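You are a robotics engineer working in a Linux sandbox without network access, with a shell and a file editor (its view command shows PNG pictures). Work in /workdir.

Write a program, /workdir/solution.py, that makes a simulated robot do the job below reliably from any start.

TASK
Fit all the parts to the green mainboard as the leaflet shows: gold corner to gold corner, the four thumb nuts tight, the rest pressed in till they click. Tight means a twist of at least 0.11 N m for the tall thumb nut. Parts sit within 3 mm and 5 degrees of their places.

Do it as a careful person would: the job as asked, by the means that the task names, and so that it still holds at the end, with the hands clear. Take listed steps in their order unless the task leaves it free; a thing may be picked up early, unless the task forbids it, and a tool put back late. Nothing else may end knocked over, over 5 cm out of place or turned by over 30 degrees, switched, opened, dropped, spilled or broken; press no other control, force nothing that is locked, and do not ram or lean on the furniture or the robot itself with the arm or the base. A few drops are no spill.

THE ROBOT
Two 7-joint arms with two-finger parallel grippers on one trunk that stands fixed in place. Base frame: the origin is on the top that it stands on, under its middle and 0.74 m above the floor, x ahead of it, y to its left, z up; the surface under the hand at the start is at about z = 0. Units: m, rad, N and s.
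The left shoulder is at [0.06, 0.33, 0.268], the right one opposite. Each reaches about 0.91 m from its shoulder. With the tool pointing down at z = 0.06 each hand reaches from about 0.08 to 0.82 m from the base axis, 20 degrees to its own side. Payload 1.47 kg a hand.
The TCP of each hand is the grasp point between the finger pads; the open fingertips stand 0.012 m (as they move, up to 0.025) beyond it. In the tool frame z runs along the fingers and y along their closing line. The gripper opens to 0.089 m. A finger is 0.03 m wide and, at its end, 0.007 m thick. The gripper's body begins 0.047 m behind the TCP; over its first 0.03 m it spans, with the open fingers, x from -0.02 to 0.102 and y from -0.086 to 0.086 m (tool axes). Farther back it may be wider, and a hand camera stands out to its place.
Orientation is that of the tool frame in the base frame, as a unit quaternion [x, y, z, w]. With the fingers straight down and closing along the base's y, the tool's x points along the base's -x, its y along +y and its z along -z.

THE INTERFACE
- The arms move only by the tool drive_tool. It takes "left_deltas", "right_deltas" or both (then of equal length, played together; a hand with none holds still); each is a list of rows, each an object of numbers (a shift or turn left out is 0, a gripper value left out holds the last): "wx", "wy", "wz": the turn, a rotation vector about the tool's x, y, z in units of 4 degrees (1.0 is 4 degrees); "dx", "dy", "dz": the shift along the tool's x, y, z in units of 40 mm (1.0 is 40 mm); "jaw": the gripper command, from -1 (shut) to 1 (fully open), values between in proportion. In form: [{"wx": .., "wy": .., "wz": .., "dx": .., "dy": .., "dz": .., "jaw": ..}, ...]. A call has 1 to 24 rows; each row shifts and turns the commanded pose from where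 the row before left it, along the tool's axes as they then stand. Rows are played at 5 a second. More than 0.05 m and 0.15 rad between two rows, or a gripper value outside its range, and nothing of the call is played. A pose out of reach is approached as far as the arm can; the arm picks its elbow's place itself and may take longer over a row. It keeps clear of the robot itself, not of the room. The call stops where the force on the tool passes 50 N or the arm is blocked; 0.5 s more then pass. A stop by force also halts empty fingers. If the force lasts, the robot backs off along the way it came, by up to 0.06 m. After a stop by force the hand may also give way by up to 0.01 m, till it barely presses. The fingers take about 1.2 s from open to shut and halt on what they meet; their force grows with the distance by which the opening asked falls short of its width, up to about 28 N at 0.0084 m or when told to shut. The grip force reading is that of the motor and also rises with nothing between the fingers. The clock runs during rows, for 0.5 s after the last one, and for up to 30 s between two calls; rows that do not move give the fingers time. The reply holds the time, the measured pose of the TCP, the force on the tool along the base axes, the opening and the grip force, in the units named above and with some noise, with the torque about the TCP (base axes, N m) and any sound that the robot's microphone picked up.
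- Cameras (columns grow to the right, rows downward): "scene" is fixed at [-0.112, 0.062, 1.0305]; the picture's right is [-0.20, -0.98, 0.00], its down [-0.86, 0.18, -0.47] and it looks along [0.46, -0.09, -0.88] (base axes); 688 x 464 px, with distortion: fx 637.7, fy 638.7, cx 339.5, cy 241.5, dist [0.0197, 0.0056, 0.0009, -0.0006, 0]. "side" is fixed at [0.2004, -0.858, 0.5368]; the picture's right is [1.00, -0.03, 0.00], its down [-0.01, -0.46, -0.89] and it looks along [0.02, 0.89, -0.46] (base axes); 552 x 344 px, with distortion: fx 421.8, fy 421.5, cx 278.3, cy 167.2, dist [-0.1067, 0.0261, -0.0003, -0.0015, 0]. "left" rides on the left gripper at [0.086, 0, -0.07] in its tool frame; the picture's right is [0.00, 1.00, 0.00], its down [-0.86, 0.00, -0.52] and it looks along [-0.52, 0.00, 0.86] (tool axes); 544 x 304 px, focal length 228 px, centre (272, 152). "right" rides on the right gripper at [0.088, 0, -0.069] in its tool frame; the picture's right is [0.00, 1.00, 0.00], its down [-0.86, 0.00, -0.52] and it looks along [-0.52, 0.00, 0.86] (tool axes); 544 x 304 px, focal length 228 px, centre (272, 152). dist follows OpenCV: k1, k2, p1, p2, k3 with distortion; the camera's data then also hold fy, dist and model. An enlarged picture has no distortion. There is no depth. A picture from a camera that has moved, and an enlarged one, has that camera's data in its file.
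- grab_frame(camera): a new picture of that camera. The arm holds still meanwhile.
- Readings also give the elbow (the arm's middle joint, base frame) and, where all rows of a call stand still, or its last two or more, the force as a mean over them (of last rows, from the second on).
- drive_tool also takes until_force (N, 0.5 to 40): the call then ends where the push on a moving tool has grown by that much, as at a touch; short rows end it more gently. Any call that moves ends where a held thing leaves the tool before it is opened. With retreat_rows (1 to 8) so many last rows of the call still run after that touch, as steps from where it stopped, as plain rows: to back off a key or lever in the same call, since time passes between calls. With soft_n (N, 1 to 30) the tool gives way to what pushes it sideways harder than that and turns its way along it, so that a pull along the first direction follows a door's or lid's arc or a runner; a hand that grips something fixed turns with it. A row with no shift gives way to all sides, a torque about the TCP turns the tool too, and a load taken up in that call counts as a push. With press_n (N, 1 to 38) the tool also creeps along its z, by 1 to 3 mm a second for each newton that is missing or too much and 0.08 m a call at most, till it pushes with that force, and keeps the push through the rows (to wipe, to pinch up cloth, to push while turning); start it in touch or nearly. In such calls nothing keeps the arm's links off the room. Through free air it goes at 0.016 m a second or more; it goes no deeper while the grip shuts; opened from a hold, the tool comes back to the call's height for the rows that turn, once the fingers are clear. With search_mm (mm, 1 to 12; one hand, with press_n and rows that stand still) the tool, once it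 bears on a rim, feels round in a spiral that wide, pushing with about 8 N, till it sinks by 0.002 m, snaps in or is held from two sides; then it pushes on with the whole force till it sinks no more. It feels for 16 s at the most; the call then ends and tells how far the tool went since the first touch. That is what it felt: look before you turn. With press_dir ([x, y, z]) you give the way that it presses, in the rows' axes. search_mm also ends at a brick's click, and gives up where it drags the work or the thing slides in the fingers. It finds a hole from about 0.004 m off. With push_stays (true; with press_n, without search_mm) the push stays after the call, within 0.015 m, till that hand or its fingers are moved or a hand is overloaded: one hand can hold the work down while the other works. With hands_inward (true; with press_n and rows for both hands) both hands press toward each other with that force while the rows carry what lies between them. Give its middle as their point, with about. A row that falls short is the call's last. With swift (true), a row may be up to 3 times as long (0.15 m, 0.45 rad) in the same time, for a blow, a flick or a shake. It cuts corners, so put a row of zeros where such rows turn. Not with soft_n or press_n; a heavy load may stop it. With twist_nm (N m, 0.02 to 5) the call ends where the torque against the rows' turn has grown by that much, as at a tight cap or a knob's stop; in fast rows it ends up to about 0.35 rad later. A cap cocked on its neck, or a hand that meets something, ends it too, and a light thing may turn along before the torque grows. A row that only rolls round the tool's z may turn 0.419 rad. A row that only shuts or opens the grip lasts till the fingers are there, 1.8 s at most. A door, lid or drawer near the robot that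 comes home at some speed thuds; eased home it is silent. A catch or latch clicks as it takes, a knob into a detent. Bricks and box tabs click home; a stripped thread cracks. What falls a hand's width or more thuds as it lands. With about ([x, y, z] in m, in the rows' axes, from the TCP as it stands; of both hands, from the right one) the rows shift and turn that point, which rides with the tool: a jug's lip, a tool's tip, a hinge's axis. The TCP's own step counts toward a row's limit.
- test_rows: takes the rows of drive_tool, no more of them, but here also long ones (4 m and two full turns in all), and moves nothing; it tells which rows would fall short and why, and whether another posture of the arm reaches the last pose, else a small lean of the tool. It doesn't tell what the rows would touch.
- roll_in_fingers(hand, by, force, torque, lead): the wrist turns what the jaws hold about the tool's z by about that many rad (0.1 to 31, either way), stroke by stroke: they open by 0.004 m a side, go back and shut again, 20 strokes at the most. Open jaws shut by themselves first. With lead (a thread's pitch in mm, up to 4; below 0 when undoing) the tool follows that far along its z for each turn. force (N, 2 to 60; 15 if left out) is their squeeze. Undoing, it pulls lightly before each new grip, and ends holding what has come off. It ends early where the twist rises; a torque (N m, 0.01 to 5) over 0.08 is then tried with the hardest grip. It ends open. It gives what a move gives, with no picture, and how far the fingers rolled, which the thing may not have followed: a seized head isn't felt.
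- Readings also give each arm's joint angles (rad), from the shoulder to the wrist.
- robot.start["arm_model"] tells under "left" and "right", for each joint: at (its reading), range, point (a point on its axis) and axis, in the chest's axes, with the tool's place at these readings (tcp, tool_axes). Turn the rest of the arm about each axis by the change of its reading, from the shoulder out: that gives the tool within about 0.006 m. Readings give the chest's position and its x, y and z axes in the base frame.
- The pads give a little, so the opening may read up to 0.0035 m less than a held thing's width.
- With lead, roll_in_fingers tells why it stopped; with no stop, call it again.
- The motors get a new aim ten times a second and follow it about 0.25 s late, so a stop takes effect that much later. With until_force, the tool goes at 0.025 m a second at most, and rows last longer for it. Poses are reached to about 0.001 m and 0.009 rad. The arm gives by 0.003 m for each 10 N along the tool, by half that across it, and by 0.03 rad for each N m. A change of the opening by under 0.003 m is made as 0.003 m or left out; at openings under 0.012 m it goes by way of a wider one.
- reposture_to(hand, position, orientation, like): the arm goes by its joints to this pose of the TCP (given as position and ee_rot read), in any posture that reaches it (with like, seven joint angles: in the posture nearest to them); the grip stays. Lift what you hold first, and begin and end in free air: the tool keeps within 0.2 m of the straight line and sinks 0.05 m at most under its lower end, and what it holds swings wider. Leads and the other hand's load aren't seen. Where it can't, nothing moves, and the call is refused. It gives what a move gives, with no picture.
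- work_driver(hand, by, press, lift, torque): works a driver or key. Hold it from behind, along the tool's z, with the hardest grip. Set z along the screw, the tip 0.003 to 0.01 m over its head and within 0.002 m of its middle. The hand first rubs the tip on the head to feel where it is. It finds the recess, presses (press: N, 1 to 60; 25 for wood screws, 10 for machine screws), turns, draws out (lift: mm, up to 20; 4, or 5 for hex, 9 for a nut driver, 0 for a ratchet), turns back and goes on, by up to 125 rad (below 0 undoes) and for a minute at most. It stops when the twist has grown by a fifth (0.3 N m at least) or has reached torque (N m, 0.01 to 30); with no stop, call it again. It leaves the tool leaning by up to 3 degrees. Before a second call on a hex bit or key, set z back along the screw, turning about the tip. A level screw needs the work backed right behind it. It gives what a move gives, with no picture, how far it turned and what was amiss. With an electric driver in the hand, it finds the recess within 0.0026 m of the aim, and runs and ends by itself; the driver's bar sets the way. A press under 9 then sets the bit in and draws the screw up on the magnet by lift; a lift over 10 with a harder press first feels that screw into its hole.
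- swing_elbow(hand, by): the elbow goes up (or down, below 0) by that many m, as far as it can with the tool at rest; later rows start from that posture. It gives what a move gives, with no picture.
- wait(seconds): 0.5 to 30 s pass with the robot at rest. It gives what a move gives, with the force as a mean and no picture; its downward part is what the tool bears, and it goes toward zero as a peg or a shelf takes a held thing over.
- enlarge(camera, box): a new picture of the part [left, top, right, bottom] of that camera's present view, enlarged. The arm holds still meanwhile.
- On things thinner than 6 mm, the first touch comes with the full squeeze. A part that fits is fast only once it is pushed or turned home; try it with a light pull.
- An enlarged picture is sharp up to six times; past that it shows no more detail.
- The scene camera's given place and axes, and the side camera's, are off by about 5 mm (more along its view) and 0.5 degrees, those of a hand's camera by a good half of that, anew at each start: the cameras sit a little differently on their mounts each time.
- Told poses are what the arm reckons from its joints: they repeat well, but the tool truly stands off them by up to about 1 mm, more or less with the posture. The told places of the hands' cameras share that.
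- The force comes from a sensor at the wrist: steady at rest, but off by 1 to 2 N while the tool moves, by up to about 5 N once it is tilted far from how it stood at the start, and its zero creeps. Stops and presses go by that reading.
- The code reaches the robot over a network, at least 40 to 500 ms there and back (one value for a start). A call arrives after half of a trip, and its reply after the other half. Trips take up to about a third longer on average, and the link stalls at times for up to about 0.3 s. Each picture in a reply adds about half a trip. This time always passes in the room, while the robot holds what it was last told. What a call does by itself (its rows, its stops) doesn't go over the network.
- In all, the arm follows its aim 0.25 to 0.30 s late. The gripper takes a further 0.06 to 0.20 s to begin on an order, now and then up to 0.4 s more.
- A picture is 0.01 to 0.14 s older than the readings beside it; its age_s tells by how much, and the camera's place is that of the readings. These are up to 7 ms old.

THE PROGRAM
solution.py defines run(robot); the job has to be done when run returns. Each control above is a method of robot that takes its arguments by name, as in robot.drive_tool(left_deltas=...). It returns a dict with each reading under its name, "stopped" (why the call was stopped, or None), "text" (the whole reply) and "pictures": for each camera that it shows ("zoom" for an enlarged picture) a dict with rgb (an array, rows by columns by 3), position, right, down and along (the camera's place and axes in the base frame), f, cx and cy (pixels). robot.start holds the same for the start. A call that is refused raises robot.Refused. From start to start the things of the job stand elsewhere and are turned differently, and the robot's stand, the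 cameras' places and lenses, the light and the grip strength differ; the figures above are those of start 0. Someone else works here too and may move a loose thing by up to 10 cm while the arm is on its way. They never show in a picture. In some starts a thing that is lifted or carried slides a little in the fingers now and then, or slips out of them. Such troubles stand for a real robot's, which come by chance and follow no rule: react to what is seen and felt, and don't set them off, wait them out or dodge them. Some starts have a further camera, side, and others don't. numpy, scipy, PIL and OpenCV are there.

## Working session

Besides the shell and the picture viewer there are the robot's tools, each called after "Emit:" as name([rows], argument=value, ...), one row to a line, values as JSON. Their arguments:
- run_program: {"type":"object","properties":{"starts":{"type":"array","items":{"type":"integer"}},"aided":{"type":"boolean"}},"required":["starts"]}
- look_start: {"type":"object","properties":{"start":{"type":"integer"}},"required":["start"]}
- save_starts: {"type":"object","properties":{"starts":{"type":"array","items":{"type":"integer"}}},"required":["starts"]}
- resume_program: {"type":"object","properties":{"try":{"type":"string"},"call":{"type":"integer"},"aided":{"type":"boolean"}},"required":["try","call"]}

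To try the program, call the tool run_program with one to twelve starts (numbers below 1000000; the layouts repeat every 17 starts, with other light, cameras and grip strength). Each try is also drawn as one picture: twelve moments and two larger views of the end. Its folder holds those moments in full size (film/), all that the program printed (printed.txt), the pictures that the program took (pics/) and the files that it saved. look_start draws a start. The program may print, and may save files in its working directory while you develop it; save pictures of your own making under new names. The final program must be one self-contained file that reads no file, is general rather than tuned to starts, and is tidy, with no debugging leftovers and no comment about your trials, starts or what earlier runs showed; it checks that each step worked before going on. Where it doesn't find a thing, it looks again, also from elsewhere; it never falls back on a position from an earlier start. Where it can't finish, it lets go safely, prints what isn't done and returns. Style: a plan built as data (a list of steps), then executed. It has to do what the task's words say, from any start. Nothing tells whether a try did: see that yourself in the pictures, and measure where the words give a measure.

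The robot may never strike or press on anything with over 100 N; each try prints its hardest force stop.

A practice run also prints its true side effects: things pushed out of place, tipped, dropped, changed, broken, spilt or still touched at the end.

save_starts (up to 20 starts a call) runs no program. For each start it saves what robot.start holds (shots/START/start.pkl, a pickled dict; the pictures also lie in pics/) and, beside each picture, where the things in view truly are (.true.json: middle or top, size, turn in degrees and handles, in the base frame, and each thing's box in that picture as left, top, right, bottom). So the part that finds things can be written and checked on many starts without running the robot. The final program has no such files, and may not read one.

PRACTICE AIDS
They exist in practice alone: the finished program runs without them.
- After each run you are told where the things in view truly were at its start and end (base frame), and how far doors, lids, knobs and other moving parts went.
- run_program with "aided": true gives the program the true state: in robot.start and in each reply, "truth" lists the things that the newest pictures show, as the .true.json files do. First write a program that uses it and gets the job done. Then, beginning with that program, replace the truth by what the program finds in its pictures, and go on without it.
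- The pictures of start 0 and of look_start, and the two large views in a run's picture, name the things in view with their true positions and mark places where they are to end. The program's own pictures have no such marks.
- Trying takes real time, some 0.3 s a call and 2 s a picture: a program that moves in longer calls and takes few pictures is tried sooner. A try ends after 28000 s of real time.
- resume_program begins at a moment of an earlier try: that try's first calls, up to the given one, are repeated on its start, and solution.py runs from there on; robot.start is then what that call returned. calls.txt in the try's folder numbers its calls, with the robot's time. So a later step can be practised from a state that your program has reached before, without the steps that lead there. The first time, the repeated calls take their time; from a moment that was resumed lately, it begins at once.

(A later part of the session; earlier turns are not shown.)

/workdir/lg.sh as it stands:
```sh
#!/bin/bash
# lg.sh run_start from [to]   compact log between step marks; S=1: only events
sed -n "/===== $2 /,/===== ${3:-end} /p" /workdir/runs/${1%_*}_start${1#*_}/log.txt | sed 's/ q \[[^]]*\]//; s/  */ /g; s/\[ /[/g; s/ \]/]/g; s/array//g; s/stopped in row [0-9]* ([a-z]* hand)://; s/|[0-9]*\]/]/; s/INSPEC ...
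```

Emit:
run_program(starts=[69,70,71,72,75,77,81,82,83,84], aided=true)

```text
start 69: the program ran to its end; ended at 2308 s after 890 calls; force stops 0; side effects: none; picture: runs/023_start69/film.png
truly, at the start (base frame, m): copper heat sink middle [0.265, -0.088, 0.027], turned -90.0 degrees; new processor middle [0.24, 0.399, 0.024], turned -90.0 degrees; tall thumb nut middle [0.167, -0.025, 0.009], turned -179.0 degrees; tall thumb nut middle [0.146, -0.152, 0.01], turned -8.0 degrees; tall thumb nut middle [0.152, -0.199, 0.009], turned 102.0 degrees; tall thumb nut middle [0.181, -0.095, 0.009], turned 68.0 degrees; red memory stick middle [0.272, 0.272, 0.028], turned -90.0 degrees; red memory stick middle [0.272, 0.3, 0.028], turned -90.0 degrees; red memory stick middle [0.272, 0.328, 0.028], turned -90.0 degrees; red memory stick middle [0.272, 0.356, 0.028], turned -90.0 degrees; graphics card middle [0.373, 0.34, 0.047], turned -90.0 degrees; network card middle [0.435, 0.412, 0.02], turned 112.0 degrees; narrow heat sink middle [0.34, -0.069, 0.016], turned -77.0 degrees; blue heat sink middle [0.345, -0.164, 0.02], turned -90.0 degrees; boot module middle [0.405, -0.064, 0.031], turned -90.0 degrees; security module middle [0.44, -0.071, 0.015], turned -14.0 degrees
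truly, at the end (base frame, m): copper heat sink middle [0.28, 0.079, 0.051], turned -90.0 degrees; new processor middle [0.28, 0.078, 0.034], turned -90.0 degrees; tall thumb nut middle [0.309, 0.044, 0.064], turned -88.0 degrees; tall thumb nut middle [0.309, 0.112, 0.064], turned -127.0 degrees; tall thumb nut middle [0.251, 0.044, 0.064], turned -89.0 degrees; tall thumb nut middle [0.251, 0.112, 0.064], turned 11.0 degrees; red memory stick middle [0.282, 0.142, 0.045], turned -90.0 degrees; red memory stick middle [0.282, 0.19, 0.045], turned -90.0 degrees; red memory stick middle [0.282, 0.214, 0.045], turned -90.0 degrees; red memory stick middle [0.282, 0.166, 0.045], turned -90.0 degrees; graphics card middle [0.351, 0.06, 0.064], turned -90.0 degrees; network card middle [0.389, 0.027, 0.059], turned -90.0 degrees; narrow heat sink middle [0.221, 0.078, 0.04], turned -90.0 degrees; blue heat sink middle [0.386, 0.16, 0.039], turned -90.0 degrees; boot module middle [0.376, 0.209, 0.049], turned -91.0 degrees; security module middle [0.417, 0.058, 0.044], turned 90.0 degrees
setback: the thumb nut has been put down, to be taken anew
setback: the network card has been put down, to be taken anew
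failed [] clock 2307.6 cpu 227 MB 295

start 70: the program ran to its end; ended at 2465 s after 951 calls; force stops 0; side effects: none; picture: runs/023_start70/film.png
truly, at the start (base frame, m): copper heat sink middle [0.215, -0.138, 0.027], turned -90.0 degrees; new processor middle [0.19, 0.349, 0.024], turned -90.0 degrees; tall thumb nut middle [0.097, -0.117, 0.009], turned -67.0 degrees; tall thumb nut middle [0.258, -0.253, 0.02], turned 160.0 degrees; tall thumb nut middle [0.215, -0.245, 0.02], turned 165.0 degrees; tall thumb nut middle [0.112, -0.155, 0.009], turned 63.0 degrees; red memory stick middle [0.222, 0.222, 0.028], turned -90.0 degrees; red memory stick middle [0.222, 0.25, 0.028], turned -90.0 degrees; red memory stick middle [0.222, 0.278, 0.028], turned -90.0 degrees; red memory stick middle [0.222, 0.306, 0.028], turned -90.0 degrees; graphics card middle [0.323, 0.29, 0.047], turned -90.0 degrees; network card middle [0.398, 0.349, 0.02], turned -64.0 degrees; narrow heat sink middle [0.295, -0.134, 0.021], turned -90.0 degrees; blue heat sink middle [0.405, -0.216, 0.017], turned -30.0 degrees; boot module middle [0.355, -0.114, 0.031], turned -90.0 degrees; security module middle [0.326, -0.194, 0.015], turned -80.0 degrees
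truly, at the end (base frame, m): copper heat sink middle [0.229, 0.028, 0.051], turned -90.0 degrees; tall thumb nut middle [0.259, 0.062, 0.064], turned -68.0 degrees; tall thumb nut middle [0.258, -0.006, 0.064], turned -90.0 degrees; tall thumb nut middle [0.201, 0.062, 0.064], turned -1.0 degrees; tall thumb nut middle [0.2, -0.006, 0.064], turned 176.0 degrees; red memory stick middle [0.232, 0.092, 0.045], turned -90.0 degrees; red memory stick middle [0.232, 0.116, 0.045], turned -90.0 degrees; red memory stick middle [0.232, 0.14, 0.045], turned -90.0 degrees; red memory stick middle [0.232, 0.164, 0.045], turned -90.0 degrees; graphics card middle [0.299, 0.009, 0.064], turned -90.0 degrees; network card middle [0.338, -0.024, 0.059], turned -90.0 degrees; narrow heat sink middle [0.17, 0.028, 0.04], turned -90.0 degrees; blue heat sink middle [0.336, 0.109, 0.039], turned -90.0 degrees; boot module middle [0.326, 0.159, 0.049], turned -89.0 degrees; security module middle [0.366, 0.008, 0.045], turned -90.0 degrees; licence key middle [0.364, 0.053, 0.052], turned -89.0 degrees
setback: the thumb nut has been put down, to be taken anew
setback: the security module has been put down, to be taken anew
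setback: the part has turned in the fingers
setback: the right arm has taken another posture than planned
failed [] clock 2464.4 cpu 236 MB 304

start 71: the program ran to its end; ended at 2417 s after 912 calls; force stops 0; side effects: none; picture: runs/023_start71/film.png
truly, at the start (base frame, m): copper heat sink middle [0.209, -0.158, 0.027], turned 89.0 degrees; new processor middle [0.19, 0.349, 0.024], turned -90.0 degrees; tall thumb nut middle [0.102, 0.01, 0.009], turned -118.0 degrees; tall thumb nut middle [0.121, -0.111, 0.009], turned -116.0 degrees; tall thumb nut middle [0.118, -0.074, 0.01], turned -128.0 degrees; tall thumb nut middle [0.234, -0.28, 0.013], turned -107.0 degrees; red memory stick middle [0.222, 0.222, 0.028], turned -90.0 degrees; red memory stick middle [0.222, 0.25, 0.028], turned -90.0 degrees; red memory stick middle [0.222, 0.278, 0.028], turned -90.0 degrees; red memory stick middle [0.222, 0.306, 0.028], turned -90.0 degrees; graphics card middle [0.323, 0.29, 0.047], turned -90.0 degrees; network card middle [0.371, 0.286, 0.042], turned -90.0 degrees; narrow heat sink middle [0.295, -0.134, 0.021], turned -90.0 degrees; blue heat sink middle [0.293, -0.23, 0.02], turned -115.0 degrees; boot module middle [0.355, -0.114, 0.031], turned -90.0 degrees; security module middle [0.322, -0.162, 0.015], turned 104.0 degrees
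truly, at the end (base frame, m): copper heat sink middle [0.229, 0.028, 0.051], turned 89.0 degrees; tall thumb nut middle [0.201, 0.063, 0.064], turned 34.0 degrees; tall thumb nut middle [0.258, -0.006, 0.064], turned 180.0 degrees; tall thumb nut middle [0.2, -0.005, 0.064], turned 95.0 degrees; tall thumb nut middle [0.259, 0.062, 0.064], turned -129.0 degrees; red memory stick middle [0.232, 0.092, 0.045], turned -90.0 degrees; red memory stick middle [0.232, 0.14, 0.045], turned -90.0 degrees; red memory stick middle [0.232, 0.116, 0.045], turned -90.0 degrees; red memory stick middle [0.232, 0.164, 0.045], turned -90.0 degrees; graphics card middle [0.3, 0.01, 0.064], turned -90.0 degrees; network card middle [0.338, -0.024, 0.059], turned -90.0 degrees; narrow heat sink middle [0.171, 0.029, 0.04], turned -90.0 degrees; blue heat sink middle [0.336, 0.11, 0.039], turned -90.0 degrees; boot module middle [0.326, 0.159, 0.048], turned 89.0 degrees; security module middle [0.366, 0.008, 0.045], turned -90.0 degrees; licence key middle [0.363, 0.054, 0.052], turned -90.0 degrees
setback: the beeper is not where it was seen
setback: the beeper has been put down, to be taken anew
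failed [] clock 2416.5 cpu 242 MB 314

start 72: the program ran to its end; ended at 2439 s after 869 calls; force stops 0; side effects: none; picture: runs/023_start72/film.png
truly, at the start (base frame, m): copper heat sink middle [0.265, -0.088, 0.027], turned -90.0 degrees; new processor middle [0.24, 0.399, 0.024], turned -90.0 degrees; tall thumb nut middle [0.172, -0.133, 0.009], turned 35.0 degrees; tall thumb nut middle [0.161, -0.235, 0.009], turned -146.0 degrees; tall thumb nut middle [0.149, -0.002, 0.009], turned 23.0 degrees; tall thumb nut middle [0.15, -0.083, 0.009], turned -9.0 degrees; red memory stick middle [0.272, 0.272, 0.028], turned -90.0 degrees; red memory stick middle [0.272, 0.3, 0.028], turned -90.0 degrees; red memory stick middle [0.272, 0.328, 0.028], turned -90.0 degrees; red memory stick middle [0.272, 0.356, 0.028], turned -90.0 degrees; graphics card middle [0.373, 0.34, 0.047], turned -90.0 degrees; network card middle [0.421, 0.336, 0.042], turned -90.0 degrees; narrow heat sink middle [0.374, -0.084, 0.016], turned -94.0 degrees; blue heat sink middle [0.458, -0.134, 0.016], turned 25.0 degrees; boot module middle [0.405, -0.064, 0.031], turned -90.0 degrees; security module middle [0.452, -0.084, 0.012], turned 118.0 degrees
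truly, at the end (base frame, m): copper heat sink middle [0.28, 0.078, 0.051], turned -90.0 degrees; new processor middle [0.28, 0.078, 0.034], turned -90.0 degrees; tall thumb nut middle [0.251, 0.044, 0.064], turned -120.0 degrees; tall thumb nut middle [0.251, 0.112, 0.064], turned 18.0 degrees; tall thumb nut middle [0.309, 0.112, 0.064], turned -167.0 degrees; tall thumb nut middle [0.309, 0.044, 0.064], turned -132.0 degrees; red memory stick middle [0.282, 0.142, 0.045], turned -90.0 degrees; red memory stick middle [0.282, 0.166, 0.045], turned -90.0 degrees; red memory stick middle [0.282, 0.19, 0.045], turned -90.0 degrees; red memory stick middle [0.282, 0.214, 0.045], turned -90.0 degrees; graphics card middle [0.351, 0.06, 0.064], turned -90.0 degrees; network card middle [0.389, 0.027, 0.059], turned -90.0 degrees; narrow heat sink middle [0.221, 0.078, 0.04], turned -90.0 degrees; blue heat sink middle [0.386, 0.16, 0.039], turned -90.0 degrees; boot module middle [0.376, 0.209, 0.048], turned -91.0 degrees; security module middle [0.417, 0.058, 0.044], turned -91.0 degrees
setback: the blue heat sink is no longer as it was seen
failed [] clock 2438.3 cpu 189 MB 301

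start 75: the program ran to its end; ended at 2631 s after 1161 calls; force stops 0; side effects: none; picture: runs/023_start75/film.png
truly, at the start (base frame, m): copper heat sink middle [0.265, -0.088, 0.027], turned -90.0 degrees; new processor middle [0.24, 0.399, 0.024], turned -90.0 degrees; tall thumb nut middle [0.248, -0.233, 0.013], turned -122.0 degrees; tall thumb nut middle [0.163, -0.12, 0.009], turned 128.0 degrees; tall thumb nut middle [0.192, -0.232, 0.009], turned -171.0 degrees; tall thumb nut middle [0.168, -0.015, 0.009], turned 133.0 degrees; red memory stick middle [0.272, 0.272, 0.028], turned -90.0 degrees; red memory stick middle [0.272, 0.3, 0.028], turned -90.0 degrees; red memory stick middle [0.272, 0.328, 0.028], turned -90.0 degrees; red memory stick middle [0.272, 0.356, 0.028], turned -90.0 degrees; graphics card middle [0.373, 0.34, 0.047], turned -90.0 degrees; network card middle [0.421, 0.336, 0.042], turned -90.0 degrees; narrow heat sink middle [0.359, -0.12, 0.016], turned 31.0 degrees; blue heat sink middle [0.456, -0.099, 0.015], turned 90.0 degrees; boot module middle [0.405, -0.064, 0.031], turned -90.0 degrees; security module middle [0.372, -0.196, 0.015], turned -65.0 degrees
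truly, at the end (base frame, m): copper heat sink middle [0.279, 0.078, 0.051], turned -90.0 degrees; new processor middle [0.505, 0.25, 0.017], turned 1.0 degrees; tall thumb nut middle [0.25, 0.112, 0.064], turned 116.0 degrees; tall thumb nut middle [0.308, 0.112, 0.064], turned 121.0 degrees; tall thumb nut middle [0.25, 0.044, 0.064], turned -160.0 degrees; tall thumb nut middle [0.308, 0.044, 0.064], turned -146.0 degrees; red memory stick middle [0.281, 0.142, 0.045], turned -90.0 degrees; red memory stick middle [0.281, 0.19, 0.045], turned -90.0 degrees; red memory stick middle [0.281, 0.166, 0.045], turned -90.0 degrees; red memory stick middle [0.281, 0.214, 0.045], turned -90.0 degrees; graphics card middle [0.35, 0.06, 0.064], turned -90.0 degrees; network card middle [0.388, 0.027, 0.059], turned -90.0 degrees; narrow heat sink middle [0.22, 0.078, 0.04], turned 90.0 degrees; blue heat sink middle [0.385, 0.16, 0.039], turned 91.0 degrees; boot module middle [0.375, 0.209, 0.049], turned -88.0 degrees; security module middle [0.416, 0.059, 0.045], turned 89.0 degrees
setback: the processor slipped out of the fingers
setback: the fingers did not get round the processor
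setback: the processor slipped out of the fingers
setback: the fingers cannot get at the processor
setback: the fingers cannot get at the processor
setback: the processor is not where it was seen
setback: the processor is not where it was seen
setback: the processor is not where it was seen
setback: the thumb nut slipped out of the fingers
setback: the part has turned in the fingers
setback: the part has turned in the fingers
setback: the part has turned in the fingers
setback: the beeper slipped out of the fingers
setback: the beeper is not where it was seen
setback: the beeper is not where it was seen
setback: the beeper is not where it was seen
setback: no room for the right hand to come near
setback: no room for the right hand to come near
setback: no room for the right hand to come near
failed [0] clock 2630.8 cpu 326 MB 402

start 77: the program ran to its end; ended at 2785 s after 1149 calls; force stops 0; side effects: none; picture: runs/023_start77/film.png
truly, at the start (base frame, m): copper heat sink middle [0.215, -0.138, 0.027], turned -90.0 degrees; new processor middle [0.19, 0.349, 0.024], turned -90.0 degrees; tall thumb nut middle [0.229, -0.215, 0.02], turned -104.0 degrees; tall thumb nut middle [0.121, -0.185, 0.009], turned -54.0 degrees; tall thumb nut middle [0.139, -0.23, 0.02], turned -109.0 degrees; tall thumb nut middle [0.092, -0.141, 0.009], turned 8.0 degrees; red memory stick middle [0.222, 0.222, 0.028], turned -90.0 degrees; red memory stick middle [0.222, 0.25, 0.028], turned -90.0 degrees; red memory stick middle [0.222, 0.278, 0.028], turned -90.0 degrees; red memory stick middle [0.222, 0.306, 0.028], turned -90.0 degrees; graphics card middle [0.323, 0.29, 0.047], turned -90.0 degrees; network card middle [0.371, 0.286,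 0.042], turned -90.0 degrees; narrow heat sink middle [0.409, -0.134, 0.012], turned -61.0 degrees; blue heat sink middle [0.295, -0.214, 0.02], turned -90.0 degrees; boot module middle [0.355, -0.114, 0.031], turned -90.0 degrees; security module middle [0.317, -0.114, 0.015], turned 29.0 degrees
truly, at the end (base frame, m): copper heat sink middle [0.228, 0.028, 0.051], turned -90.0 degrees; tall thumb nut middle [0.258, -0.006, 0.064], turned -44.0 degrees; tall thumb nut middle [0.121, -0.185, 0.009], turned -54.0 degrees; tall thumb nut middle [0.2, -0.006, 0.064], turned -102.0 degrees; tall thumb nut middle [0.2, 0.062, 0.064], turned 54.0 degrees; red memory stick middle [0.231, 0.092, 0.045], turned -90.0 degrees; red memory stick middle [0.231, 0.116, 0.045], turned -90.0 degrees; red memory stick middle [0.231, 0.14, 0.045], turned -90.0 degrees; red memory stick middle [0.231, 0.164, 0.045], turned -90.0 degrees; graphics card middle [0.3, 0.009, 0.064], turned -90.0 degrees; network card middle [0.338, -0.024, 0.059], turned -90.0 degrees; narrow heat sink middle [0.17, 0.028, 0.04], turned 90.0 degrees; blue heat sink middle [0.335, 0.11, 0.039], turned 90.0 degrees; boot module middle [0.325, 0.159, 0.048], turned -90.0 degrees; security module middle [0.366, 0.007, 0.045], turned 90.0 degrees; licence key middle [0.363, 0.053, 0.052], turned -90.0 degrees
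setback: the fingers did not get round the processor
setback: the processor is not where it was seen
setback: the narrow heat sink is not where it was seen
setback: the narrow heat sink is not where it was seen
setback: the narrow heat sink is not where it was seen
setback: the narrow heat sink is not where it was seen
setback: no room for the right hand to come near
setback: the left arm has taken another posture than planned
setback: the thumb nut is not where it was seen
setback: the thumb nut is not where it was seen
setback: the thumb nut is not where it was seen
setback: the thumb nut is not where it was seen
setback: the thumb nut is not where it was seen
setback: the fingers did not get round the thumb nut
setback: the thumb nut is not where it was seen
setback: the thumb nut is not where it was seen
setback: the thumb nut is not where it was seen
setback: the thumb nut is not where it was seen
setback: the right arm has taken another posture than planned
failed [6] clock 2784.8 cpu 369 MB 386

start 81: the program ran to its end; ended at 2405 s after 985 calls; force stops 0; side effects: none; picture: runs/023_start81/film.png
truly, at the start (base frame, m): copper heat sink middle [0.146, -0.195, 0.015], turned 110.0 degrees; new processor middle [0.24, 0.399, 0.024], turned -90.0 degrees; tall thumb nut middle [0.245, -0.242, 0.01], turned -66.0 degrees; tall thumb nut middle [0.142, -0.046, 0.009], turned 59.0 degrees; tall thumb nut middle [0.192, -0.052, 0.02], turned 94.0 degrees; tall thumb nut middle [0.272, -0.055, 0.02], turned -169.0 degrees; red memory stick middle [0.272, 0.272, 0.028], turned -90.0 degrees; red memory stick middle [0.272, 0.3, 0.028], turned -90.0 degrees; red memory stick middle [0.272, 0.328, 0.028], turned -90.0 degrees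; red memory stick middle [0.272, 0.356, 0.028], turned -90.0 degrees; graphics card middle [0.451, 0.434, 0.019], turned -12.0 degrees; network card middle [0.421, 0.336, 0.042], turned -90.0 degrees; narrow heat sink middle [0.345, -0.084, 0.021], turned -90.0 degrees; blue heat sink middle [0.348, -0.18, 0.02], turned -14.0 degrees; boot module middle [0.405, -0.064, 0.031], turned -90.0 degrees; security module middle [0.432, -0.163, 0.015], turned 18.0 degrees
truly, at the end (base frame, m): copper heat sink middle [0.28, 0.078, 0.051], turned 90.0 degrees; new processor middle [0.28, 0.078, 0.034], turned -90.0 degrees; tall thumb nut middle [0.251, 0.112, 0.064], turned -32.0 degrees; tall thumb nut middle [0.309, 0.112, 0.064], turned 119.0 degrees; tall thumb nut middle [0.251, 0.044, 0.064], turned -66.0 degrees; tall thumb nut middle [0.309, 0.044, 0.064], turned 133.0 degrees; red memory stick middle [0.281, 0.142, 0.045], turned -90.0 degrees; red memory stick middle [0.281, 0.166, 0.045], turned -90.0 degrees; red memory stick middle [0.281, 0.214, 0.045], turned -90.0 degrees; red memory stick middle [0.281, 0.19, 0.045], turned -90.0 degrees; graphics card middle [0.35, 0.06, 0.065], turned -90.0 degrees; network card middle [0.389, 0.027, 0.059], turned -90.0 degrees; narrow heat sink middle [0.221, 0.078, 0.04], turned -90.0 degrees; blue heat sink middle [0.385, 0.16, 0.039], turned -90.0 degrees; boot module middle [0.375, 0.209, 0.048], turned -90.0 degrees; security module middle [0.416, 0.058, 0.044], turned 89.0 degrees
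setback: the security module has been put down, to be taken anew
setback: the fingers did not get round the graphics card
setback: the fingers did not get round the graphics card
setback: the fingers did not get round the graphics card
failed [] clock 2405.0 cpu 224 MB 294

start 82: the program ran to its end; ended at 2259 s after 824 calls; force stops 0; side effects: none; picture: runs/023_start82/film.png
truly, at the start (base frame, m): copper heat sink middle [0.265, -0.138, 0.027], turned -90.0 degrees; new processor middle [0.24, 0.349, 0.024], turned -90.0 degrees; tall thumb nut middle [0.166, -0.087, 0.009], turned -168.0 degrees; tall thumb nut middle [0.188, -0.18, 0.014], turned -144.0 degrees; tall thumb nut middle [0.175, -0.14, 0.01], turned -157.0 degrees; tall thumb nut middle [0.161, -0.271, 0.009], turned 123.0 degrees; red memory stick middle [0.272, 0.222, 0.028], turned -90.0 degrees; red memory stick middle [0.272, 0.25, 0.028], turned -90.0 degrees; red memory stick middle [0.272, 0.278, 0.028], turned -90.0 degrees; red memory stick middle [0.272, 0.306, 0.028], turned -90.0 degrees; graphics card middle [0.451, 0.377, 0.02], turned -51.0 degrees; network card middle [0.421, 0.286, 0.042], turned -90.0 degrees; narrow heat sink middle [0.351, -0.111, 0.016], turned 27.0 degrees; blue heat sink middle [0.365, -0.235, 0.02], turned 105.0 degrees; boot module middle [0.405, -0.114, 0.031], turned -90.0 degrees; security module middle [0.352, -0.162, 0.015], turned -107.0 degrees
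truly, at the end (base frame, m): copper heat sink middle [0.279, 0.027, 0.051], turned -90.0 degrees; tall thumb nut middle [0.309, -0.006, 0.064], turned -102.0 degrees; tall thumb nut middle [0.309, 0.062, 0.064], turned -95.0 degrees; tall thumb nut middle [0.251, 0.062, 0.064], turned -138.0 degrees; tall thumb nut middle [0.251, -0.006, 0.064], turned -53.0 degrees; red memory stick middle [0.282, 0.116, 0.045], turned -90.0 degrees; red memory stick middle [0.282, 0.14, 0.045], turned -90.0 degrees; red memory stick middle [0.282, 0.164, 0.045], turned -90.0 degrees; red memory stick middle [0.282, 0.092, 0.045], turned -90.0 degrees; graphics card middle [0.351, 0.009, 0.064], turned -90.0 degrees; network card middle [0.389, -0.024, 0.059], turned -90.0 degrees; narrow heat sink middle [0.221, 0.027, 0.04], turned 90.0 degrees; blue heat sink middle [0.386, 0.11, 0.039], turned 90.0 degrees; boot module middle [0.375, 0.159, 0.048], turned -90.0 degrees; security module middle [0.417, 0.008, 0.044], turned -88.0 degrees; licence key middle [0.412, 0.054, 0.052], turned -90.0 degrees
setback: the right arm has taken another posture than planned
failed [] clock 2259.1 cpu 182 MB 299

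start 83: the program ran to its end; ended at 2888 s after 1012 calls; force stops 0; side effects: none; picture: runs/023_start83/film.png
truly, at the start (base frame, m): copper heat sink middle [0.265, -0.088, 0.027], turned -90.0 degrees; new processor middle [0.24, 0.399, 0.024], turned -90.0 degrees; tall thumb nut middle [0.161, -0.068, 0.009], turned 16.0 degrees; tall thumb nut middle [0.179, -0.117, 0.01], turned -152.0 degrees; tall thumb nut middle [0.185, -0.224, 0.009], turned 119.0 degrees; tall thumb nut middle [0.183, -0.161, 0.01], turned 171.0 degrees; red memory stick middle [0.272, 0.272, 0.028], turned -90.0 degrees; red memory stick middle [0.272, 0.3, 0.028], turned -90.0 degrees; red memory stick middle [0.272, 0.328, 0.028], turned -90.0 degrees; red memory stick middle [0.272, 0.356, 0.028], turned -90.0 degrees; graphics card middle [0.373, 0.34, 0.047], turned -90.0 degrees; network card middle [0.439, 0.408, 0.02], turned 123.0 degrees; narrow heat sink middle [0.336, -0.104, 0.016], turned -57.0 degrees; blue heat sink middle [0.34, -0.192, 0.02], turned 35.0 degrees; boot module middle [0.405, -0.064, 0.031], turned -90.0 degrees; security module middle [0.437, -0.177, 0.015], turned -111.0 degrees
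truly, at the end (base frame, m): copper heat sink middle [0.28, 0.078, 0.051], turned -90.0 degrees; tall thumb nut middle [0.31, 0.045, 0.064], turned 108.0 degrees; tall thumb nut middle [0.31, 0.113, 0.064], turned 54.0 degrees; tall thumb nut middle [0.252, 0.113, 0.064], turned -71.0 degrees; tall thumb nut middle [0.252, 0.045, 0.064], turned 90.0 degrees; red memory stick middle [0.282, 0.143, 0.045], turned -90.0 degrees; red memory stick middle [0.282, 0.167, 0.045], turned -90.0 degrees; red memory stick middle [0.282, 0.191, 0.045], turned -90.0 degrees; red memory stick middle [0.282, 0.215, 0.045], turned -90.0 degrees; graphics card middle [0.351, 0.06, 0.064], turned -90.0 degrees; network card middle [0.39, 0.027, 0.059], turned -90.0 degrees; narrow heat sink middle [0.222, 0.079, 0.04], turned -90.0 degrees; blue heat sink middle [0.386, 0.161, 0.039], turned -90.0 degrees; boot module middle [0.376, 0.21, 0.048], turned -90.0 degrees; security module middle [0.417, 0.059, 0.044], turned -89.0 degrees; licence key middle [0.415, 0.105, 0.052], turned -89.0 degrees
setback: the thumb nut slipped out of the fingers
setback: the thumb nut has been put down, to be taken anew
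setback: the thumb nut slipped out of the fingers
setback: the security module had to be moved to a place with more room
failed [] clock 2887.3 cpu 271 MB 297

start 84: the program ran to its end; ended at 2254 s after 893 calls; force stops 0; side effects: none; picture: runs/023_start84/film.png
truly, at the start (base frame, m): copper heat sink middle [0.265, -0.188, 0.027], turned -90.0 degrees; new processor middle [0.24, 0.299, 0.024], turned -90.0 degrees; tall thumb nut middle [0.143, -0.135, 0.009], turned -108.0 degrees; tall thumb nut middle [0.146, -0.18, 0.009], turned -152.0 degrees; tall thumb nut middle [0.157, -0.24, 0.009], turned -45.0 degrees; tall thumb nut middle [0.199, -0.174, 0.02], turned 115.0 degrees; red memory stick middle [0.272, 0.172, 0.028], turned -90.0 degrees; red memory stick middle [0.272, 0.2, 0.028], turned -90.0 degrees; red memory stick middle [0.272, 0.228, 0.028], turned -90.0 degrees; red memory stick middle [0.272, 0.256, 0.028], turned -90.0 degrees; graphics card middle [0.373, 0.24, 0.047], turned -90.0 degrees; network card middle [0.421, 0.236, 0.042], turned -90.0 degrees; narrow heat sink middle [0.351, -0.225, 0.016], turned 127.0 degrees; blue heat sink middle [0.451, -0.167, 0.018], turned -67.0 degrees; boot module middle [0.405, -0.164, 0.031], turned -90.0 degrees; security module middle [0.428, -0.295, 0.015], turned 174.0 degrees
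truly, at the end (base frame, m): copper heat sink middle [0.279, -0.023, 0.051], turned -90.0 degrees; tall thumb nut middle [0.309, 0.012, 0.064], turned -5.0 degrees; tall thumb nut middle [0.309, -0.056, 0.064], turned -100.0 degrees; tall thumb nut middle [0.251, -0.056, 0.064], turned -115.0 degrees; tall thumb nut middle [0.251, 0.012, 0.064], turned 118.0 degrees; red memory stick middle [0.282, 0.09, 0.045], turned -90.0 degrees; red memory stick middle [0.282, 0.114, 0.045], turned -90.0 degrees; red memory stick middle [0.282, 0.066, 0.045], turned -90.0 degrees; red memory stick middle [0.282, 0.042, 0.045], turned -90.0 degrees; graphics card middle [0.35, -0.04, 0.064], turned -90.0 degrees; network card middle [0.389, -0.073, 0.059], turned -90.0 degrees; narrow heat sink middle [0.221, -0.022, 0.04], turned -90.0 degrees; blue heat sink middle [0.386, 0.06, 0.039], turned -89.0 degrees; boot module middle [0.376, 0.109, 0.048], turned -90.0 degrees; security module middle [0.417, -0.042, 0.045], turned -88.0 degrees; licence key middle [0.414, 0.004, 0.052], turned -88.0 degrees
setback: the copper heat sink slipped out of the fingers
setback: the fingers did not get round the copper heat sink
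setback: the fingers did not get round the copper heat sink
setback: the security module had to be moved to a place with more room
setback: the beeper has been put down, to be taken anew
failed [] clock 2254.0 cpu 236 MB 290
```

```bash
cd /workdir; cat audit.py; python audit.py 023; S=1 W=190 ./lg.sh 023_75 0 1
```

```text
"""audit.py run : per start the last CHECK of each step, doubtful ones only"""
import re,glob,sys
for f in sorted(glob.glob(f'runs/{sys.argv[1]}_start*/log.txt')):
    cur=None; last={}; snaps={}
    for l in open(f):
        m=re.search(r'===== (\w+)',l)
        if m: cur=m[1]
        if 'heard: snap' in l: snaps[cur]=snaps.get(cur,0)+1
        if 'heard: pop' in l or 'crack' in l or 'thud' in l: print('   ',f[5:16],cur,l[:12],l[l.index('heard'):].strip()[:30])
        m=re.search(r'CHECK ([a-z ]+) ([\d.]+) .* \[([^\]]*)\] (True|False) (\d+)',l)
        if m: last[cur]=m.groups()
    print(f[5:16],[ (k,v[0][:6],v[1],re.sub(' +',' ',v[2]),v[3],v[4],snaps.get(k,0)) for k,v in last.items() if (v[3]=='False' and k!='3') or float(v[1])<0.4 and 'nut' not in v[0] or (snaps.get(k,0)!=1 and 'nut' not in v[0] and k!='3') or snaps.get(k,0) and 'nut' in v[0]], 'steps',len(last))
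023_start69 [] steps 18
023_start70 [] steps 18
023_start71 [] steps 18
023_start72 [] steps 18
    023_start75 0 [107|39]     heard: thud
023_start75 [] steps 17
023_start77 [] steps 17
023_start81 [] steps 18
023_start82 [] steps 18
023_start83 [] steps 18
023_start84 [] steps 18
[54] ===== 0 clock 53.8 pic 20 call 42
[88] PIN processor -> 0.54 [-289.8 -80.4 21.5] r[-1.3 0.7 -90.6]
[91] PIN processor -> 0.56 [-290.1 -80.3 21.6] r[-0.1 0.3 -0]
[91] PIN memory stick -> 0.76 [-247.2 -47.8 11.8] r[0.1 0.8 0.1]
[91] PICK left c3.6 ['Site', 'Site'] tilt 15/15 38.0 [45.0, 47.0] [0 -7.6 4.5]
[97] CONFIRM 0.72 [0.73 0.95 1] [-0.38 -0.13 -0.01]
[107]  l [-87.8 118.6 203.5] F [-0.4 0.5 -0.1] w0.0 stopped (left hand): the held thing left the tool heard: thud
[107] SETBACK the processor slipped out of the fingers 24
[109] SIGHT processor 0.57 [-54.2 65.6 28.6] r[4.2 -0.2 0.7]
[115] PIN processor -> 0.00 [-53.7 65.5 27.1] r[6.4 -4.7 0.5]
[122] PIN processor -> 0.41 [-55.6 65.5 30.1] r[0.4 -2.3 0]
[122] PICK left c3.6 ['Site', 'Site'] tilt 17/15 38.0 [50.0, 47.0] [-7.6 0 4.5]
[127] CONFIRM 0.48 [0.59 0.65 1] [0.21 0.55 0.04]
[131]  l [-56.4 66.8 62.9] F [0 0.6 1.5] w49.6  TOUCH 
[134] SETBACK the fingers did not get round the processor 29
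[141] PIN processor -> 0.45 [-46.3 65.9 28.4] r[2.3 -6.9 2.9]
[146] PIN processor -> 0.43 [-47.2 65.9 29] r[2.2 -0.4 0.2]
[150] PIN processor -> 0.40 [-47.5 66.1 28.6] r[-0.2 2.9 0.8]
[150] PICK left c4.3 ['Site', 'Site'] tilt 12/15 38.0 [50.0, 47.0] [0 -7.6 4.5]
[154] CONFIRM 0.53 [0.64 0.67 0.9] [-0.38 -0.35 -0.04]
[162]  l [-44.4 65.2 90.5] F [-0.1 0 -0.1] w0.0  the held thing left the tool 
[162] SETBACK the processor slipped out of the fingers 34
[166] SIGHT processor 0.56 [-48.2 64.6 28.2] r[10.8 -9.6 178.9]
[171] PIN processor -> 0.47 [-53 65.3 27.7] r[-2.3 -9.1 91.6]
[176] PIN processor -> 0.42 [-51.9 65.3 27.5] r[1.2 5.1 -179.6]
[176] SETBACK the fingers cannot get at the processor 38
[184] ===== 0 clock 183.9 pic 38 call 96
[191] PIN processor -> 0.50 [-50.1 64.9 27] r[7.8 -1.8 -88.7]
[194] PIN processor -> 0.51 [-50.4 64.7 26.9] r[5 -3.6 2.1]
[194] SETBACK the fingers cannot get at the processor 41
[202] PIN processor -> 0.44 [-48 65.4 29.7] r[0.3 0.6 -90.7]
[206] PIN processor -> 0.39 [-47.9 63.5 28.6] r[11.9 0.8 0]
[209] PIN processor -> 0.32 [-48.1 64.2 27.9] r[9.8 -10.4 89.3]
[209] SETBACK the processor is not where it was seen 45
[214] SIGHT processor 0.33 [-118.3 104.1 28] r[-10.1 -10.7 89.7]
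[216] SIGHT processor 0.40 [-158.9 104.8 12.1] r[-8.1 -0.8 0.1]
[225] PIN processor -> 0.30 [-159.3 107.5 6.9] r[-0.5 -6.1 -179.6]
[229] PIN processor -> 0.27 [-158.9 107.6 6.3] r[-1.4 -3.9 -179.8]
[232] PIN processor -> 0.23 [-158.2 108.1 4.5] r[3.6 -3 90.2]
[232] SETBACK the processor is not where it was seen 58
[237] SIGHT processor 0.41 [-105.1 93.4 27.8] r[2.3 -2.3 -0.1]
[241] PIN processor -> 0.24 [-54.3 67.4 27.4] r[5.3 -3.1 1.4]
[246] PIN processor -> 0.11 [-98.3 80.6 69.8] r[-23.1 -25.8 89.9]
[246] SETBACK the processor is not where it was seen 62
[251] ===== 1 clock 251.0 pic 62 call 140
```

```bash
cd /workdir; W=190 ./lg.sh 023_75 0 1 | head -48; cat show.py; python show.py 023_75 22o 24o 25o 27o 29o 32o 34o 38o
```

```text
[54] ===== 0 clock 53.8 pic 20 call 42
[86]  l [-302.8 -61.4 146.7] F [0.2 0.2 -0.4] w88.8 
[88]  l [-251.8 -49.9 137.4] F [0.1 -0.2 0.2] w88.8 
[88] PIN processor -> 0.54 [-289.8 -80.4 21.5] r[-1.3 0.7 -90.6]
[91]  l [-336.9 -107.3 136.6] F [0.1 -0.2 0.1] w88.8 
[91] PIN processor -> 0.56 [-290.1 -80.3 21.6] r[-0.1 0.3 -0]
[91] PIN memory stick -> 0.76 [-247.2 -47.8 11.8] r[0.1 0.8 0.1]
[91] PICK left c3.6 ['Site', 'Site'] tilt 15/15 38.0 [45.0, 47.0] [0 -7.6 4.5]
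[95]  l [-336.6 -107.3 136.5] F [0.1 0.1 -0.1] w45.2 
[97]  l [-289.9 -66.5 102.4] F [-0.1 -0.1 -0.2] w45.2 
[97] CONFIRM 0.72 [0.73 0.95 1] [-0.38 -0.13 -0.01]
[101]  l [-290.2 -81.5 49.9] F [-0.2 0.2 0] w45.2 
[102]  l [-290.2 -81.5 50] F [0.1 0.2 0.4] w37.7 
[104]  l [-290.2 -81.1 63.7] F [0 0 -0.5] w37.7 
[105]  l [-290.1 -81.1 93.5] F [0.2 -0.1 -0.4] w37.7 
[107]  l [-87.8 118.6 203.5] F [-0.4 0.5 -0.1] w0.0 stopped (left hand): the held thing left the tool heard: thud
[107] SETBACK the processor slipped out of the fingers 24
[109]  l [-89.7 112.5 256] F [-0.1 -0.1 0] w0.0 
[109] SIGHT processor 0.57 [-54.2 65.6 28.6] r[4.2 -0.2 0.7]
[112]  l [-44.2 55.8 153.5] F [0.1 0 0.1] w0.0 
[115]  l [-36.1 62.1 153] F [0.2 -0.1 0.3] w0.0 
[115] PIN processor -> 0.00 [-53.7 65.5 27.1] r[6.4 -4.7 0.5]
[122]  l [-65.3 43.8 151.8] F [0.1 0 0] w0.0 
[122] PIN processor -> 0.41 [-55.6 65.5 30.1] r[0.4 -2.3 0]
[122] PICK left c3.6 ['Site', 'Site'] tilt 17/15 38.0 [50.0, 47.0] [-7.6 0 4.5]
[125]  l [-65.2 44 153.2] F [0.1 -0.2 -0.2] w49.1 
[127]  l [-71.1 67.2 110.6] F [-0.1 0.1 0] w49.1 
[127] CONFIRM 0.48 [0.59 0.65 1] [0.21 0.55 0.04]
[131]  l [-56.4 66.8 62.9] F [0 0.6 1.5] w49.6  TOUCH 
[132]  l [-56.4 66.7 62.9] F [0.4 0.2 1.4] w49.6 
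[134]  l [-72.3 67.5 116.2] F [0.1 0.3 -0.2] w49.1 
[134] SETBACK the fingers did not get round the processor 29
[136]  l [-310.5 20.7 380.2] F [0.4 0.1 -0.1] w49.1 
[138]  l [-61.8 58.5 155.2] F [0 0.1 0] w49.1 
[141]  l [-75.5 69.5 154.6] F [0 0.1 0] w49.1 
[141] PIN processor -> 0.45 [-46.3 65.9 28.4] r[2.3 -6.9 2.9]
[146]  l [-37.5 44.8 152.2] F [0 -0.1 0.1] w49.1 
[146] PIN processor -> 0.43 [-47.2 65.9 29] r[2.2 -0.4 0.2]
[150]  l [7.2 60 143.7] F [-0.1 -0.2 0.6] w49.1 
[150] PIN processor -> 0.40 [-47.5 66.1 28.6] r[-0.2 2.9 0.8]
[150] PICK left c4.3 ['Site', 'Site'] tilt 12/15 38.0 [50.0, 47.0] [0 -7.6 4.5]
[152]  l [7 60 143.9] F [0.1 -0.3 0.6] w49.1 
[154]  l [-55.9 65 110.1] F [-0.1 0.3 -0.2] w49.1 
[154] CONFIRM 0.53 [0.64 0.67 0.9] [-0.38 -0.35 -0.04]
[157]  l [-45.4 65.9 57] F [1.4 0.5 0.5] w49.1 
[159]  l [-44.9 66.6 56.9] F [2.2 -1 0] w35.1 
[160]  l [-45.4 64.6 66.3] F [4.4 -0.1 -9.8] w35.1 
[162]  l [-44.4 65.2 90.5] F [-0.1 0 -0.1] w0.0  the held thing left the tool 
"""show.py run_start n[:size] ... : pictures with overlay of the parts as known after it"""
exec(open('lib.py').read())
d='runs/%s_start%s'%tuple(sys.argv[1].split('_')); ims=[]
for a in sys.argv[2:]:
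    if '_' in a: d='runs/%s_start%s'%tuple(a.split('_')); continue
    n=int(a.rstrip('o')); v=pic(d,n)
    try: s=pic(d,n+1).d['state'] if a.endswith('oo') else v.d['state']
    except IndexError: s=v.d['state']
    im=overlay(v,[(KINDS[k].shape,T,(0,255,255) if i is None else (255,0,255),150) for k,T,i in s['parts']] if a.endswith('o') else [],r=9)
    im=cv2.resize(im,(544,round(544*im.shape[0]/im.shape[1])))[:340]; im=cv2.copyMakeBorder(im,0,340-im.shape[0],0,0,0) if 'scene' in ''.join(sys.argv) else im[:304]
    ims.append(label(im,d[5:]+' '+v.name))
while len(ims)%3 and len(ims)>3: ims.append(0*ims[0])
cv2.imwrite('v/a.png',np.vstack([np.hstack(ims[i:i+3]) for i in range(0,len(ims),3)]))
```

View /workdir/v/a.png

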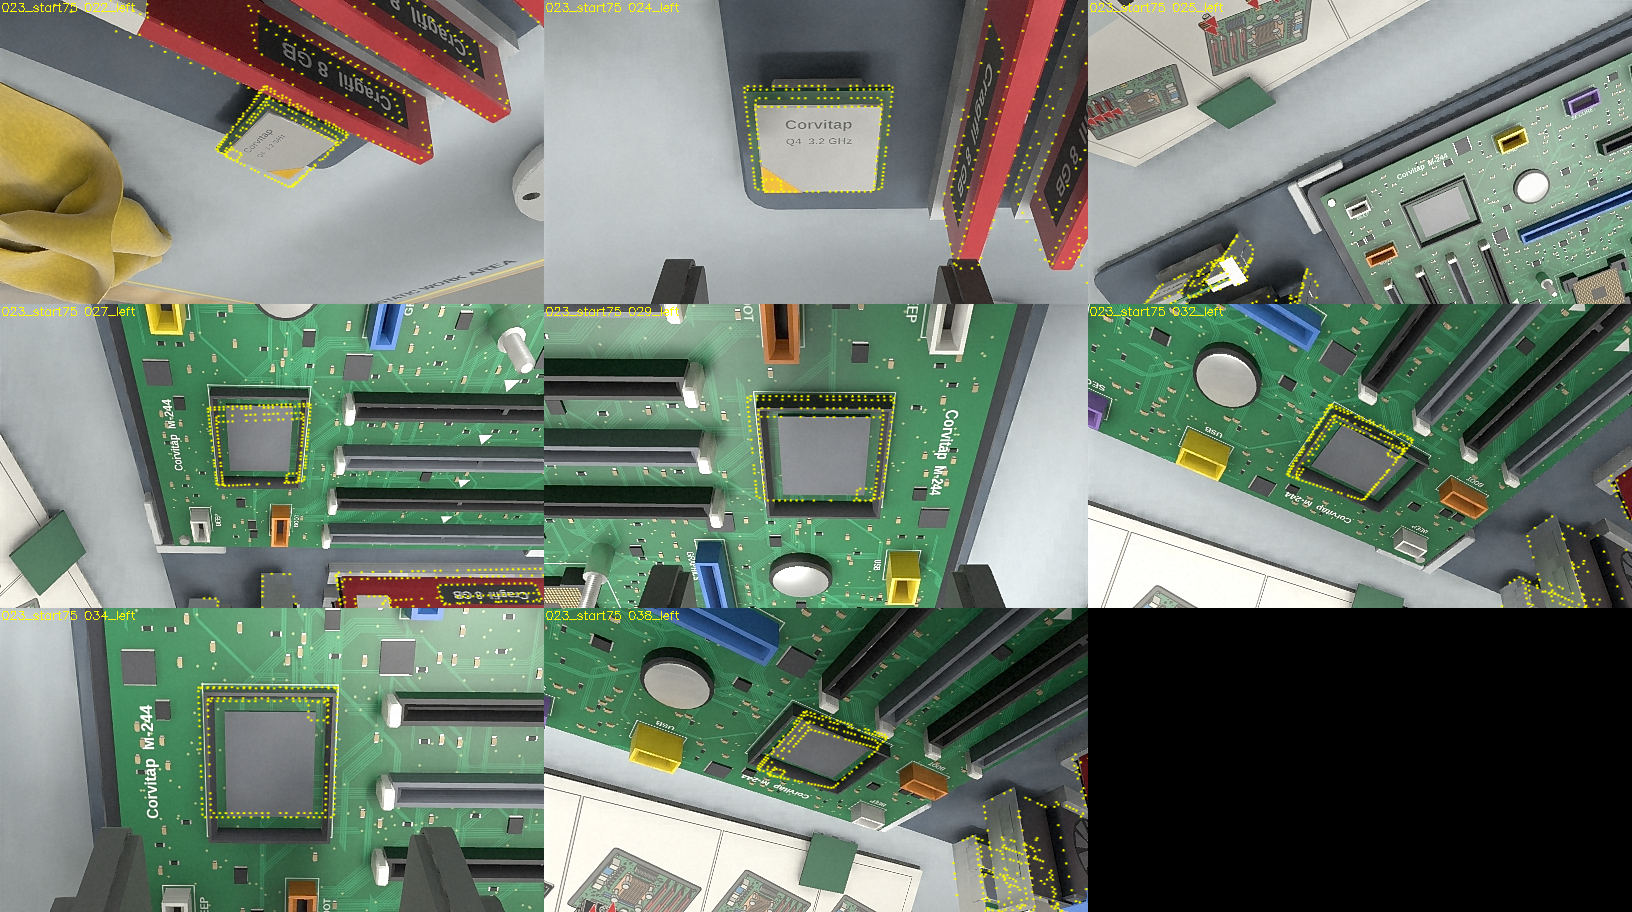

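```bash
cd /workdir; for f in runs/0{16,17,19,21,23}_start*/log.txt; do grep -n -B4 'slipped out' $f | grep -v -e VIEW -e INSPECT -e ANCHOR | sed 's/ q \[[^]]*\]//; s/  */ /g; s/\[ /[/g; s/ e \[[^]]*\] [0-9.]* F/ F/; s/|[0-9]*\]/]/; s/^[0-9]*[-:]//' | cut -c1-120 | sed "s|^|${f:5:11} |"; done | grep -v -e '--$' | awk '/slipped/{print p2; print p1; print $0} {p2=p1; p1=$0}' | cut -c1-130
```

```text
016_start11 [357] . l [196.6 -54.8 131.3] F [-0.2 -0.1 -2.8] w50.0 
016_start11 [360] . l [30.4 -38.9 119.2] F [-0.2 -0.2 0.4] w21.9 stopped (left hand): the held thing left the tool 
016_start11 [360] SETBACK the copper heat sink slipped out of the fingers 61
017_start5/ [206] ===== 12 clock 205.7 pic 36
017_start5/ [209] . r [-174.7 -32.5 139. ] F [1. 0.7 2. ] w0.0 stopped (right hand): the held thing left the tool 
017_start5/ [209] SETBACK the memory stick slipped out of the fingers 36
017_start5/ [744] . r [174.3 84.6 107.1] F [-0.4 -0.4 -0.6] w8.8 
017_start5/ [746] . r [-95.1 57.9 172. ] F [-0.3 -0.3 -0.3] w0.0 stopped (right hand): the held thing left the tool 
017_start5/ [746] SETBACK the boot module slipped out of the fingers 117
017_start9/ [429] . l [210.5 43. 68.2] F [0.3 0.1 0. ] w9.9 
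017_start9/ [431] . l [210.8 43.3 96.7] F [0.3 0.1 0.2] w0.0 stopped in row 4 (left hand): the held thing left the tool 
017_start9/ [431] SETBACK the security module slipped out of the fingers 81
019_start0/ [437] . l [155.1 22.4 132. ] F [-0.7 0.3 -0.3] w16.0 
019_start0/ [440] . l [375.1 -124.8 101. ] F [-0.6 0.4 -0.4] w0.0 stopped (left hand): the held thing left the tool 
019_start0/ [440] SETBACK the beeper slipped out of the fingers 63
019_start11 [150] . l [-312. 21.6 379.6] F [-0.3 -0.3 0.1] w28.7 
019_start11 [153] . r [195.2 54.3 216.4] F [-2.5 3.5 0.6] w0.0 stopped (right hand): the held thing left the tool heard: thud, thu
019_start11 [153] SETBACK the security module slipped out of the fingers 27
019_start13 [234] . l [239.9 9.1 174.9] F [0.4 -0.2 -0.1] w10.0 
019_start13 [235] . l [243.2 -58.3 90.8] F [0.3 -0.6 0.2] w0.0 stopped (left hand): the held thing left the tool 
019_start13 [235] SETBACK the security module slipped out of the fingers 35
021_start51 [342] . r [272.7 -160.5 51.9] F [1.4 -1. -13.6] w49.9 
021_start51 [343] . r [272.4 -159.8 85. ] F [0.1 0.4 -0.3] w39.7 stopped in row 4 (right hand): the held thing left the tool 
021_start51 [343] SETBACK the copper heat sink slipped out of the fingers 64
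021_start51 [1611] . r [-218.8 -47.4 65.2] F [0.3 0.2 -0.4] w6.8 
021_start51 [1612] . r [-219.6 -48. 79.3] F [0.1 -0.1 -0.6] w0.0 stopped in row 5 (right hand): the held thing left the tool 
021_start51 [1612] SETBACK the memory stick slipped out of the fingers 169
021_start52 [1617] DOWN [0.52 1.1 0.24] [-57. -38.5 30.3] r[-0.2 -0. -0.1] 5.699999999999999
021_start52 [1620] . r [-54.7 -37.3 85.5] F [-0.2 -1.7 3.7] w0.0 stopped in row 13 (right hand): TOUCH heard: snap
021_start52 [1620] SETBACK the memory stick slipped out of the fingers 139
021_start52 [1866] . l [-78. -95.8 74.9] F [-7.8 -19.8 -9.8] w28.3 heard: pop
021_start52 [1868] . l [-80.5 -80.5 126. ] F [-0.2 -0.4 0.2] w0.0 
021_start52 [1868] SETBACK the memory stick slipped out of the fingers 184
021_start52 [1928] . r [-81.4 -0.8 87.6] F [-0.7 -3.4 -12.6] w7.3 
021_start52 [1929] . r [-85.2 -9.9 115.3] F [-0.4 0.4 -0.4] w0.0 stopped in row 3 (right hand): the held thing left the tool 
021_start52 [1929] SETBACK the memory stick slipped out of the fingers 199
021_start53 [1738] . r [-96.7 3.7 72.3] F [-8.8 -19.8 20. ] w24.4 
021_start53 [1739] . r [-106. 4.2 83.4] F [-0.3 6.2 3.6] w9.9 
021_start53 [1739] SETBACK the memory stick slipped out of the fingers 161
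021_start54 [1847] . r [115.6 -14.7 77.9] F [0.1 6.9 -13.7] w39.6 
021_start54 [1849] . r [116.3 -13.8 112.1] F [-0.8 0.6 -0.7] w0.0 stopped in row 4 (right hand): the held thing left the tool 
021_start54 [1849] SETBACK the thumb nut slipped out of the fingers 158
021_start54 [2339] . r [-62.6 -32.3 78.8] F [-0.8 2.6 1.2] w7.1 stopped in row 20 (right hand): TOUCH 
021_start54 [2341] . r [-83.5 -30.9 77.1] F [-0.4 0.6 -0.1] w0.0 stopped in row 8 (right hand): the held thing left the tool 
021_start54 [2341] SETBACK the memory stick slipped out of the fingers 222
021_start54 [2429] DOWN [1.61 8.86 2.17] [-55.5 -38.5 38.1] r[-0.1 2.1 -0.5] 5.699999999999999
021_start54 [2430] . r [-53.5 -40.4 82.9] F [-0.7 0.4 -0.7] w0.0 stopped in row 6 (right hand): the held thing left the tool 
021_start54 [2430] SETBACK the memory stick slipped out of the fingers 234
021_start54 [2696] . r [-63.4 1.1 73.5] F [-4.8 -24.3 24.6] w29.2 
021_start54 [2698] . r [-71.4 -2.3 79.7] F [-0.8 0.3 -1.1] w0.0 
021_start54 [2698] SETBACK the memory stick slipped out of the fingers 299
021_start54 [2936] . r [-87.7 13.2 56.7] F [-1. -6.8 7.2] w68.3 
021_start54 [2938] . r [-72.9 22.1 74.5] F [3.2 -37.6 26.4] w20.4 
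021_start54 [2938] SETBACK the memory stick slipped out of the fingers 362
021_start54 [4879] MEET 2.7 [164.3 -14.9 221.4] r[38. 38. 153.3]
021_start54 [4884] . l [183.8 -63.6 98.8] F [-0.8 -0.6 -0.6] w0.0 stopped (left hand): the held thing left the tool stops so far: 
021_start54 [4884] SETBACK the beeper slipped out of the fingers 627
021_start62 [1314] . l [-311.7 21.8 380.5] F [0.2 0. 0.6] w29.5 
021_start62 [1316] . r [350.5 -107.8 117.6] F [0.9 0.9 0.3] w0.0 
021_start62 [1316] SETBACK the thumb nut slipped out of the fingers 116
023_start75 [105] . l [-290.1 -81.1 93.5] F [0.2 -0.1 -0.4] w37.7 
023_start75 [107] . l [-87.8 118.6 203.5] F [-0.4 0.5 -0.1] w0.0 stopped (left hand): the held thing left the tool heard: thud
023_start75 [107] SETBACK the processor slipped out of the fingers 24
023_start75 [160] . l [-45.4 64.6 66.3] F [4.4 -0.1 -9.8] w35.1 
023_start75 [162] . l [-44.4 65.2 90.5] F [-0.1 0. -0.1] w0.0 stopped in row 3 (left hand): the held thing left the tool 
023_start75 [162] SETBACK the processor slipped out of the fingers 34
023_start75 [746] OFF GOAL [0.69 -0.1 -0.42 -0.01 -0.26 0.05 0.32]
023_start75 [748] . l [247.3 -99.7 199.1] F [-0.1 -0.6 0.5] w0.0 
023_start75 [748] SETBACK the thumb nut slipped out of the fingers 116
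023_start75 [2095] . l [293. 138.5 54.1] F [0.8 -1.2 -0.1] w15.5 
023_start75 [2096] . l [292.6 139.2 83.7] F [0.8 -1.2 0. ] w0.0 stopped in row 4 (left hand): the held thing left the tool 
023_start75 [2096] SETBACK the beeper slipped out of the fingers 256
023_start83 [503] . l [223.1 -8.9 57.5] F [0.5 0. -0.4] w19.1 
023_start83 [505] . l [224.5 -7.8 55. ] F [0. 0. 2.5] w0.0 stopped in row 5 (left hand): TOUCH 
023_start83 [505] SETBACK the thumb nut slipped out of the fingers 70
023_start83 [1558] MEET 2.9 [204.9 41.7 213.7] r[-51.4 16.9 -148.7]
023_start83 [1560] . l [244.9 -41. 184. ] F [6.2 -0.1 2.6] w8.4 stopped (left hand): the held thing left the tool 
023_start83 [1560] SETBACK the thumb nut slipped out of the fingers 129
023_start84 [308] . l [197.7 -55.8 60.6] F [-0.3 0.1 -3.5] w50.0 
023_start84 [310] . l [198.1 -55.7 90.9] F [-0.1 -0.1 0.1] w30.0 stopped in row 4 (left hand): the held thing left the tool 
023_start84 [310] SETBACK the copper heat sink slipped out of the fingers 60
```

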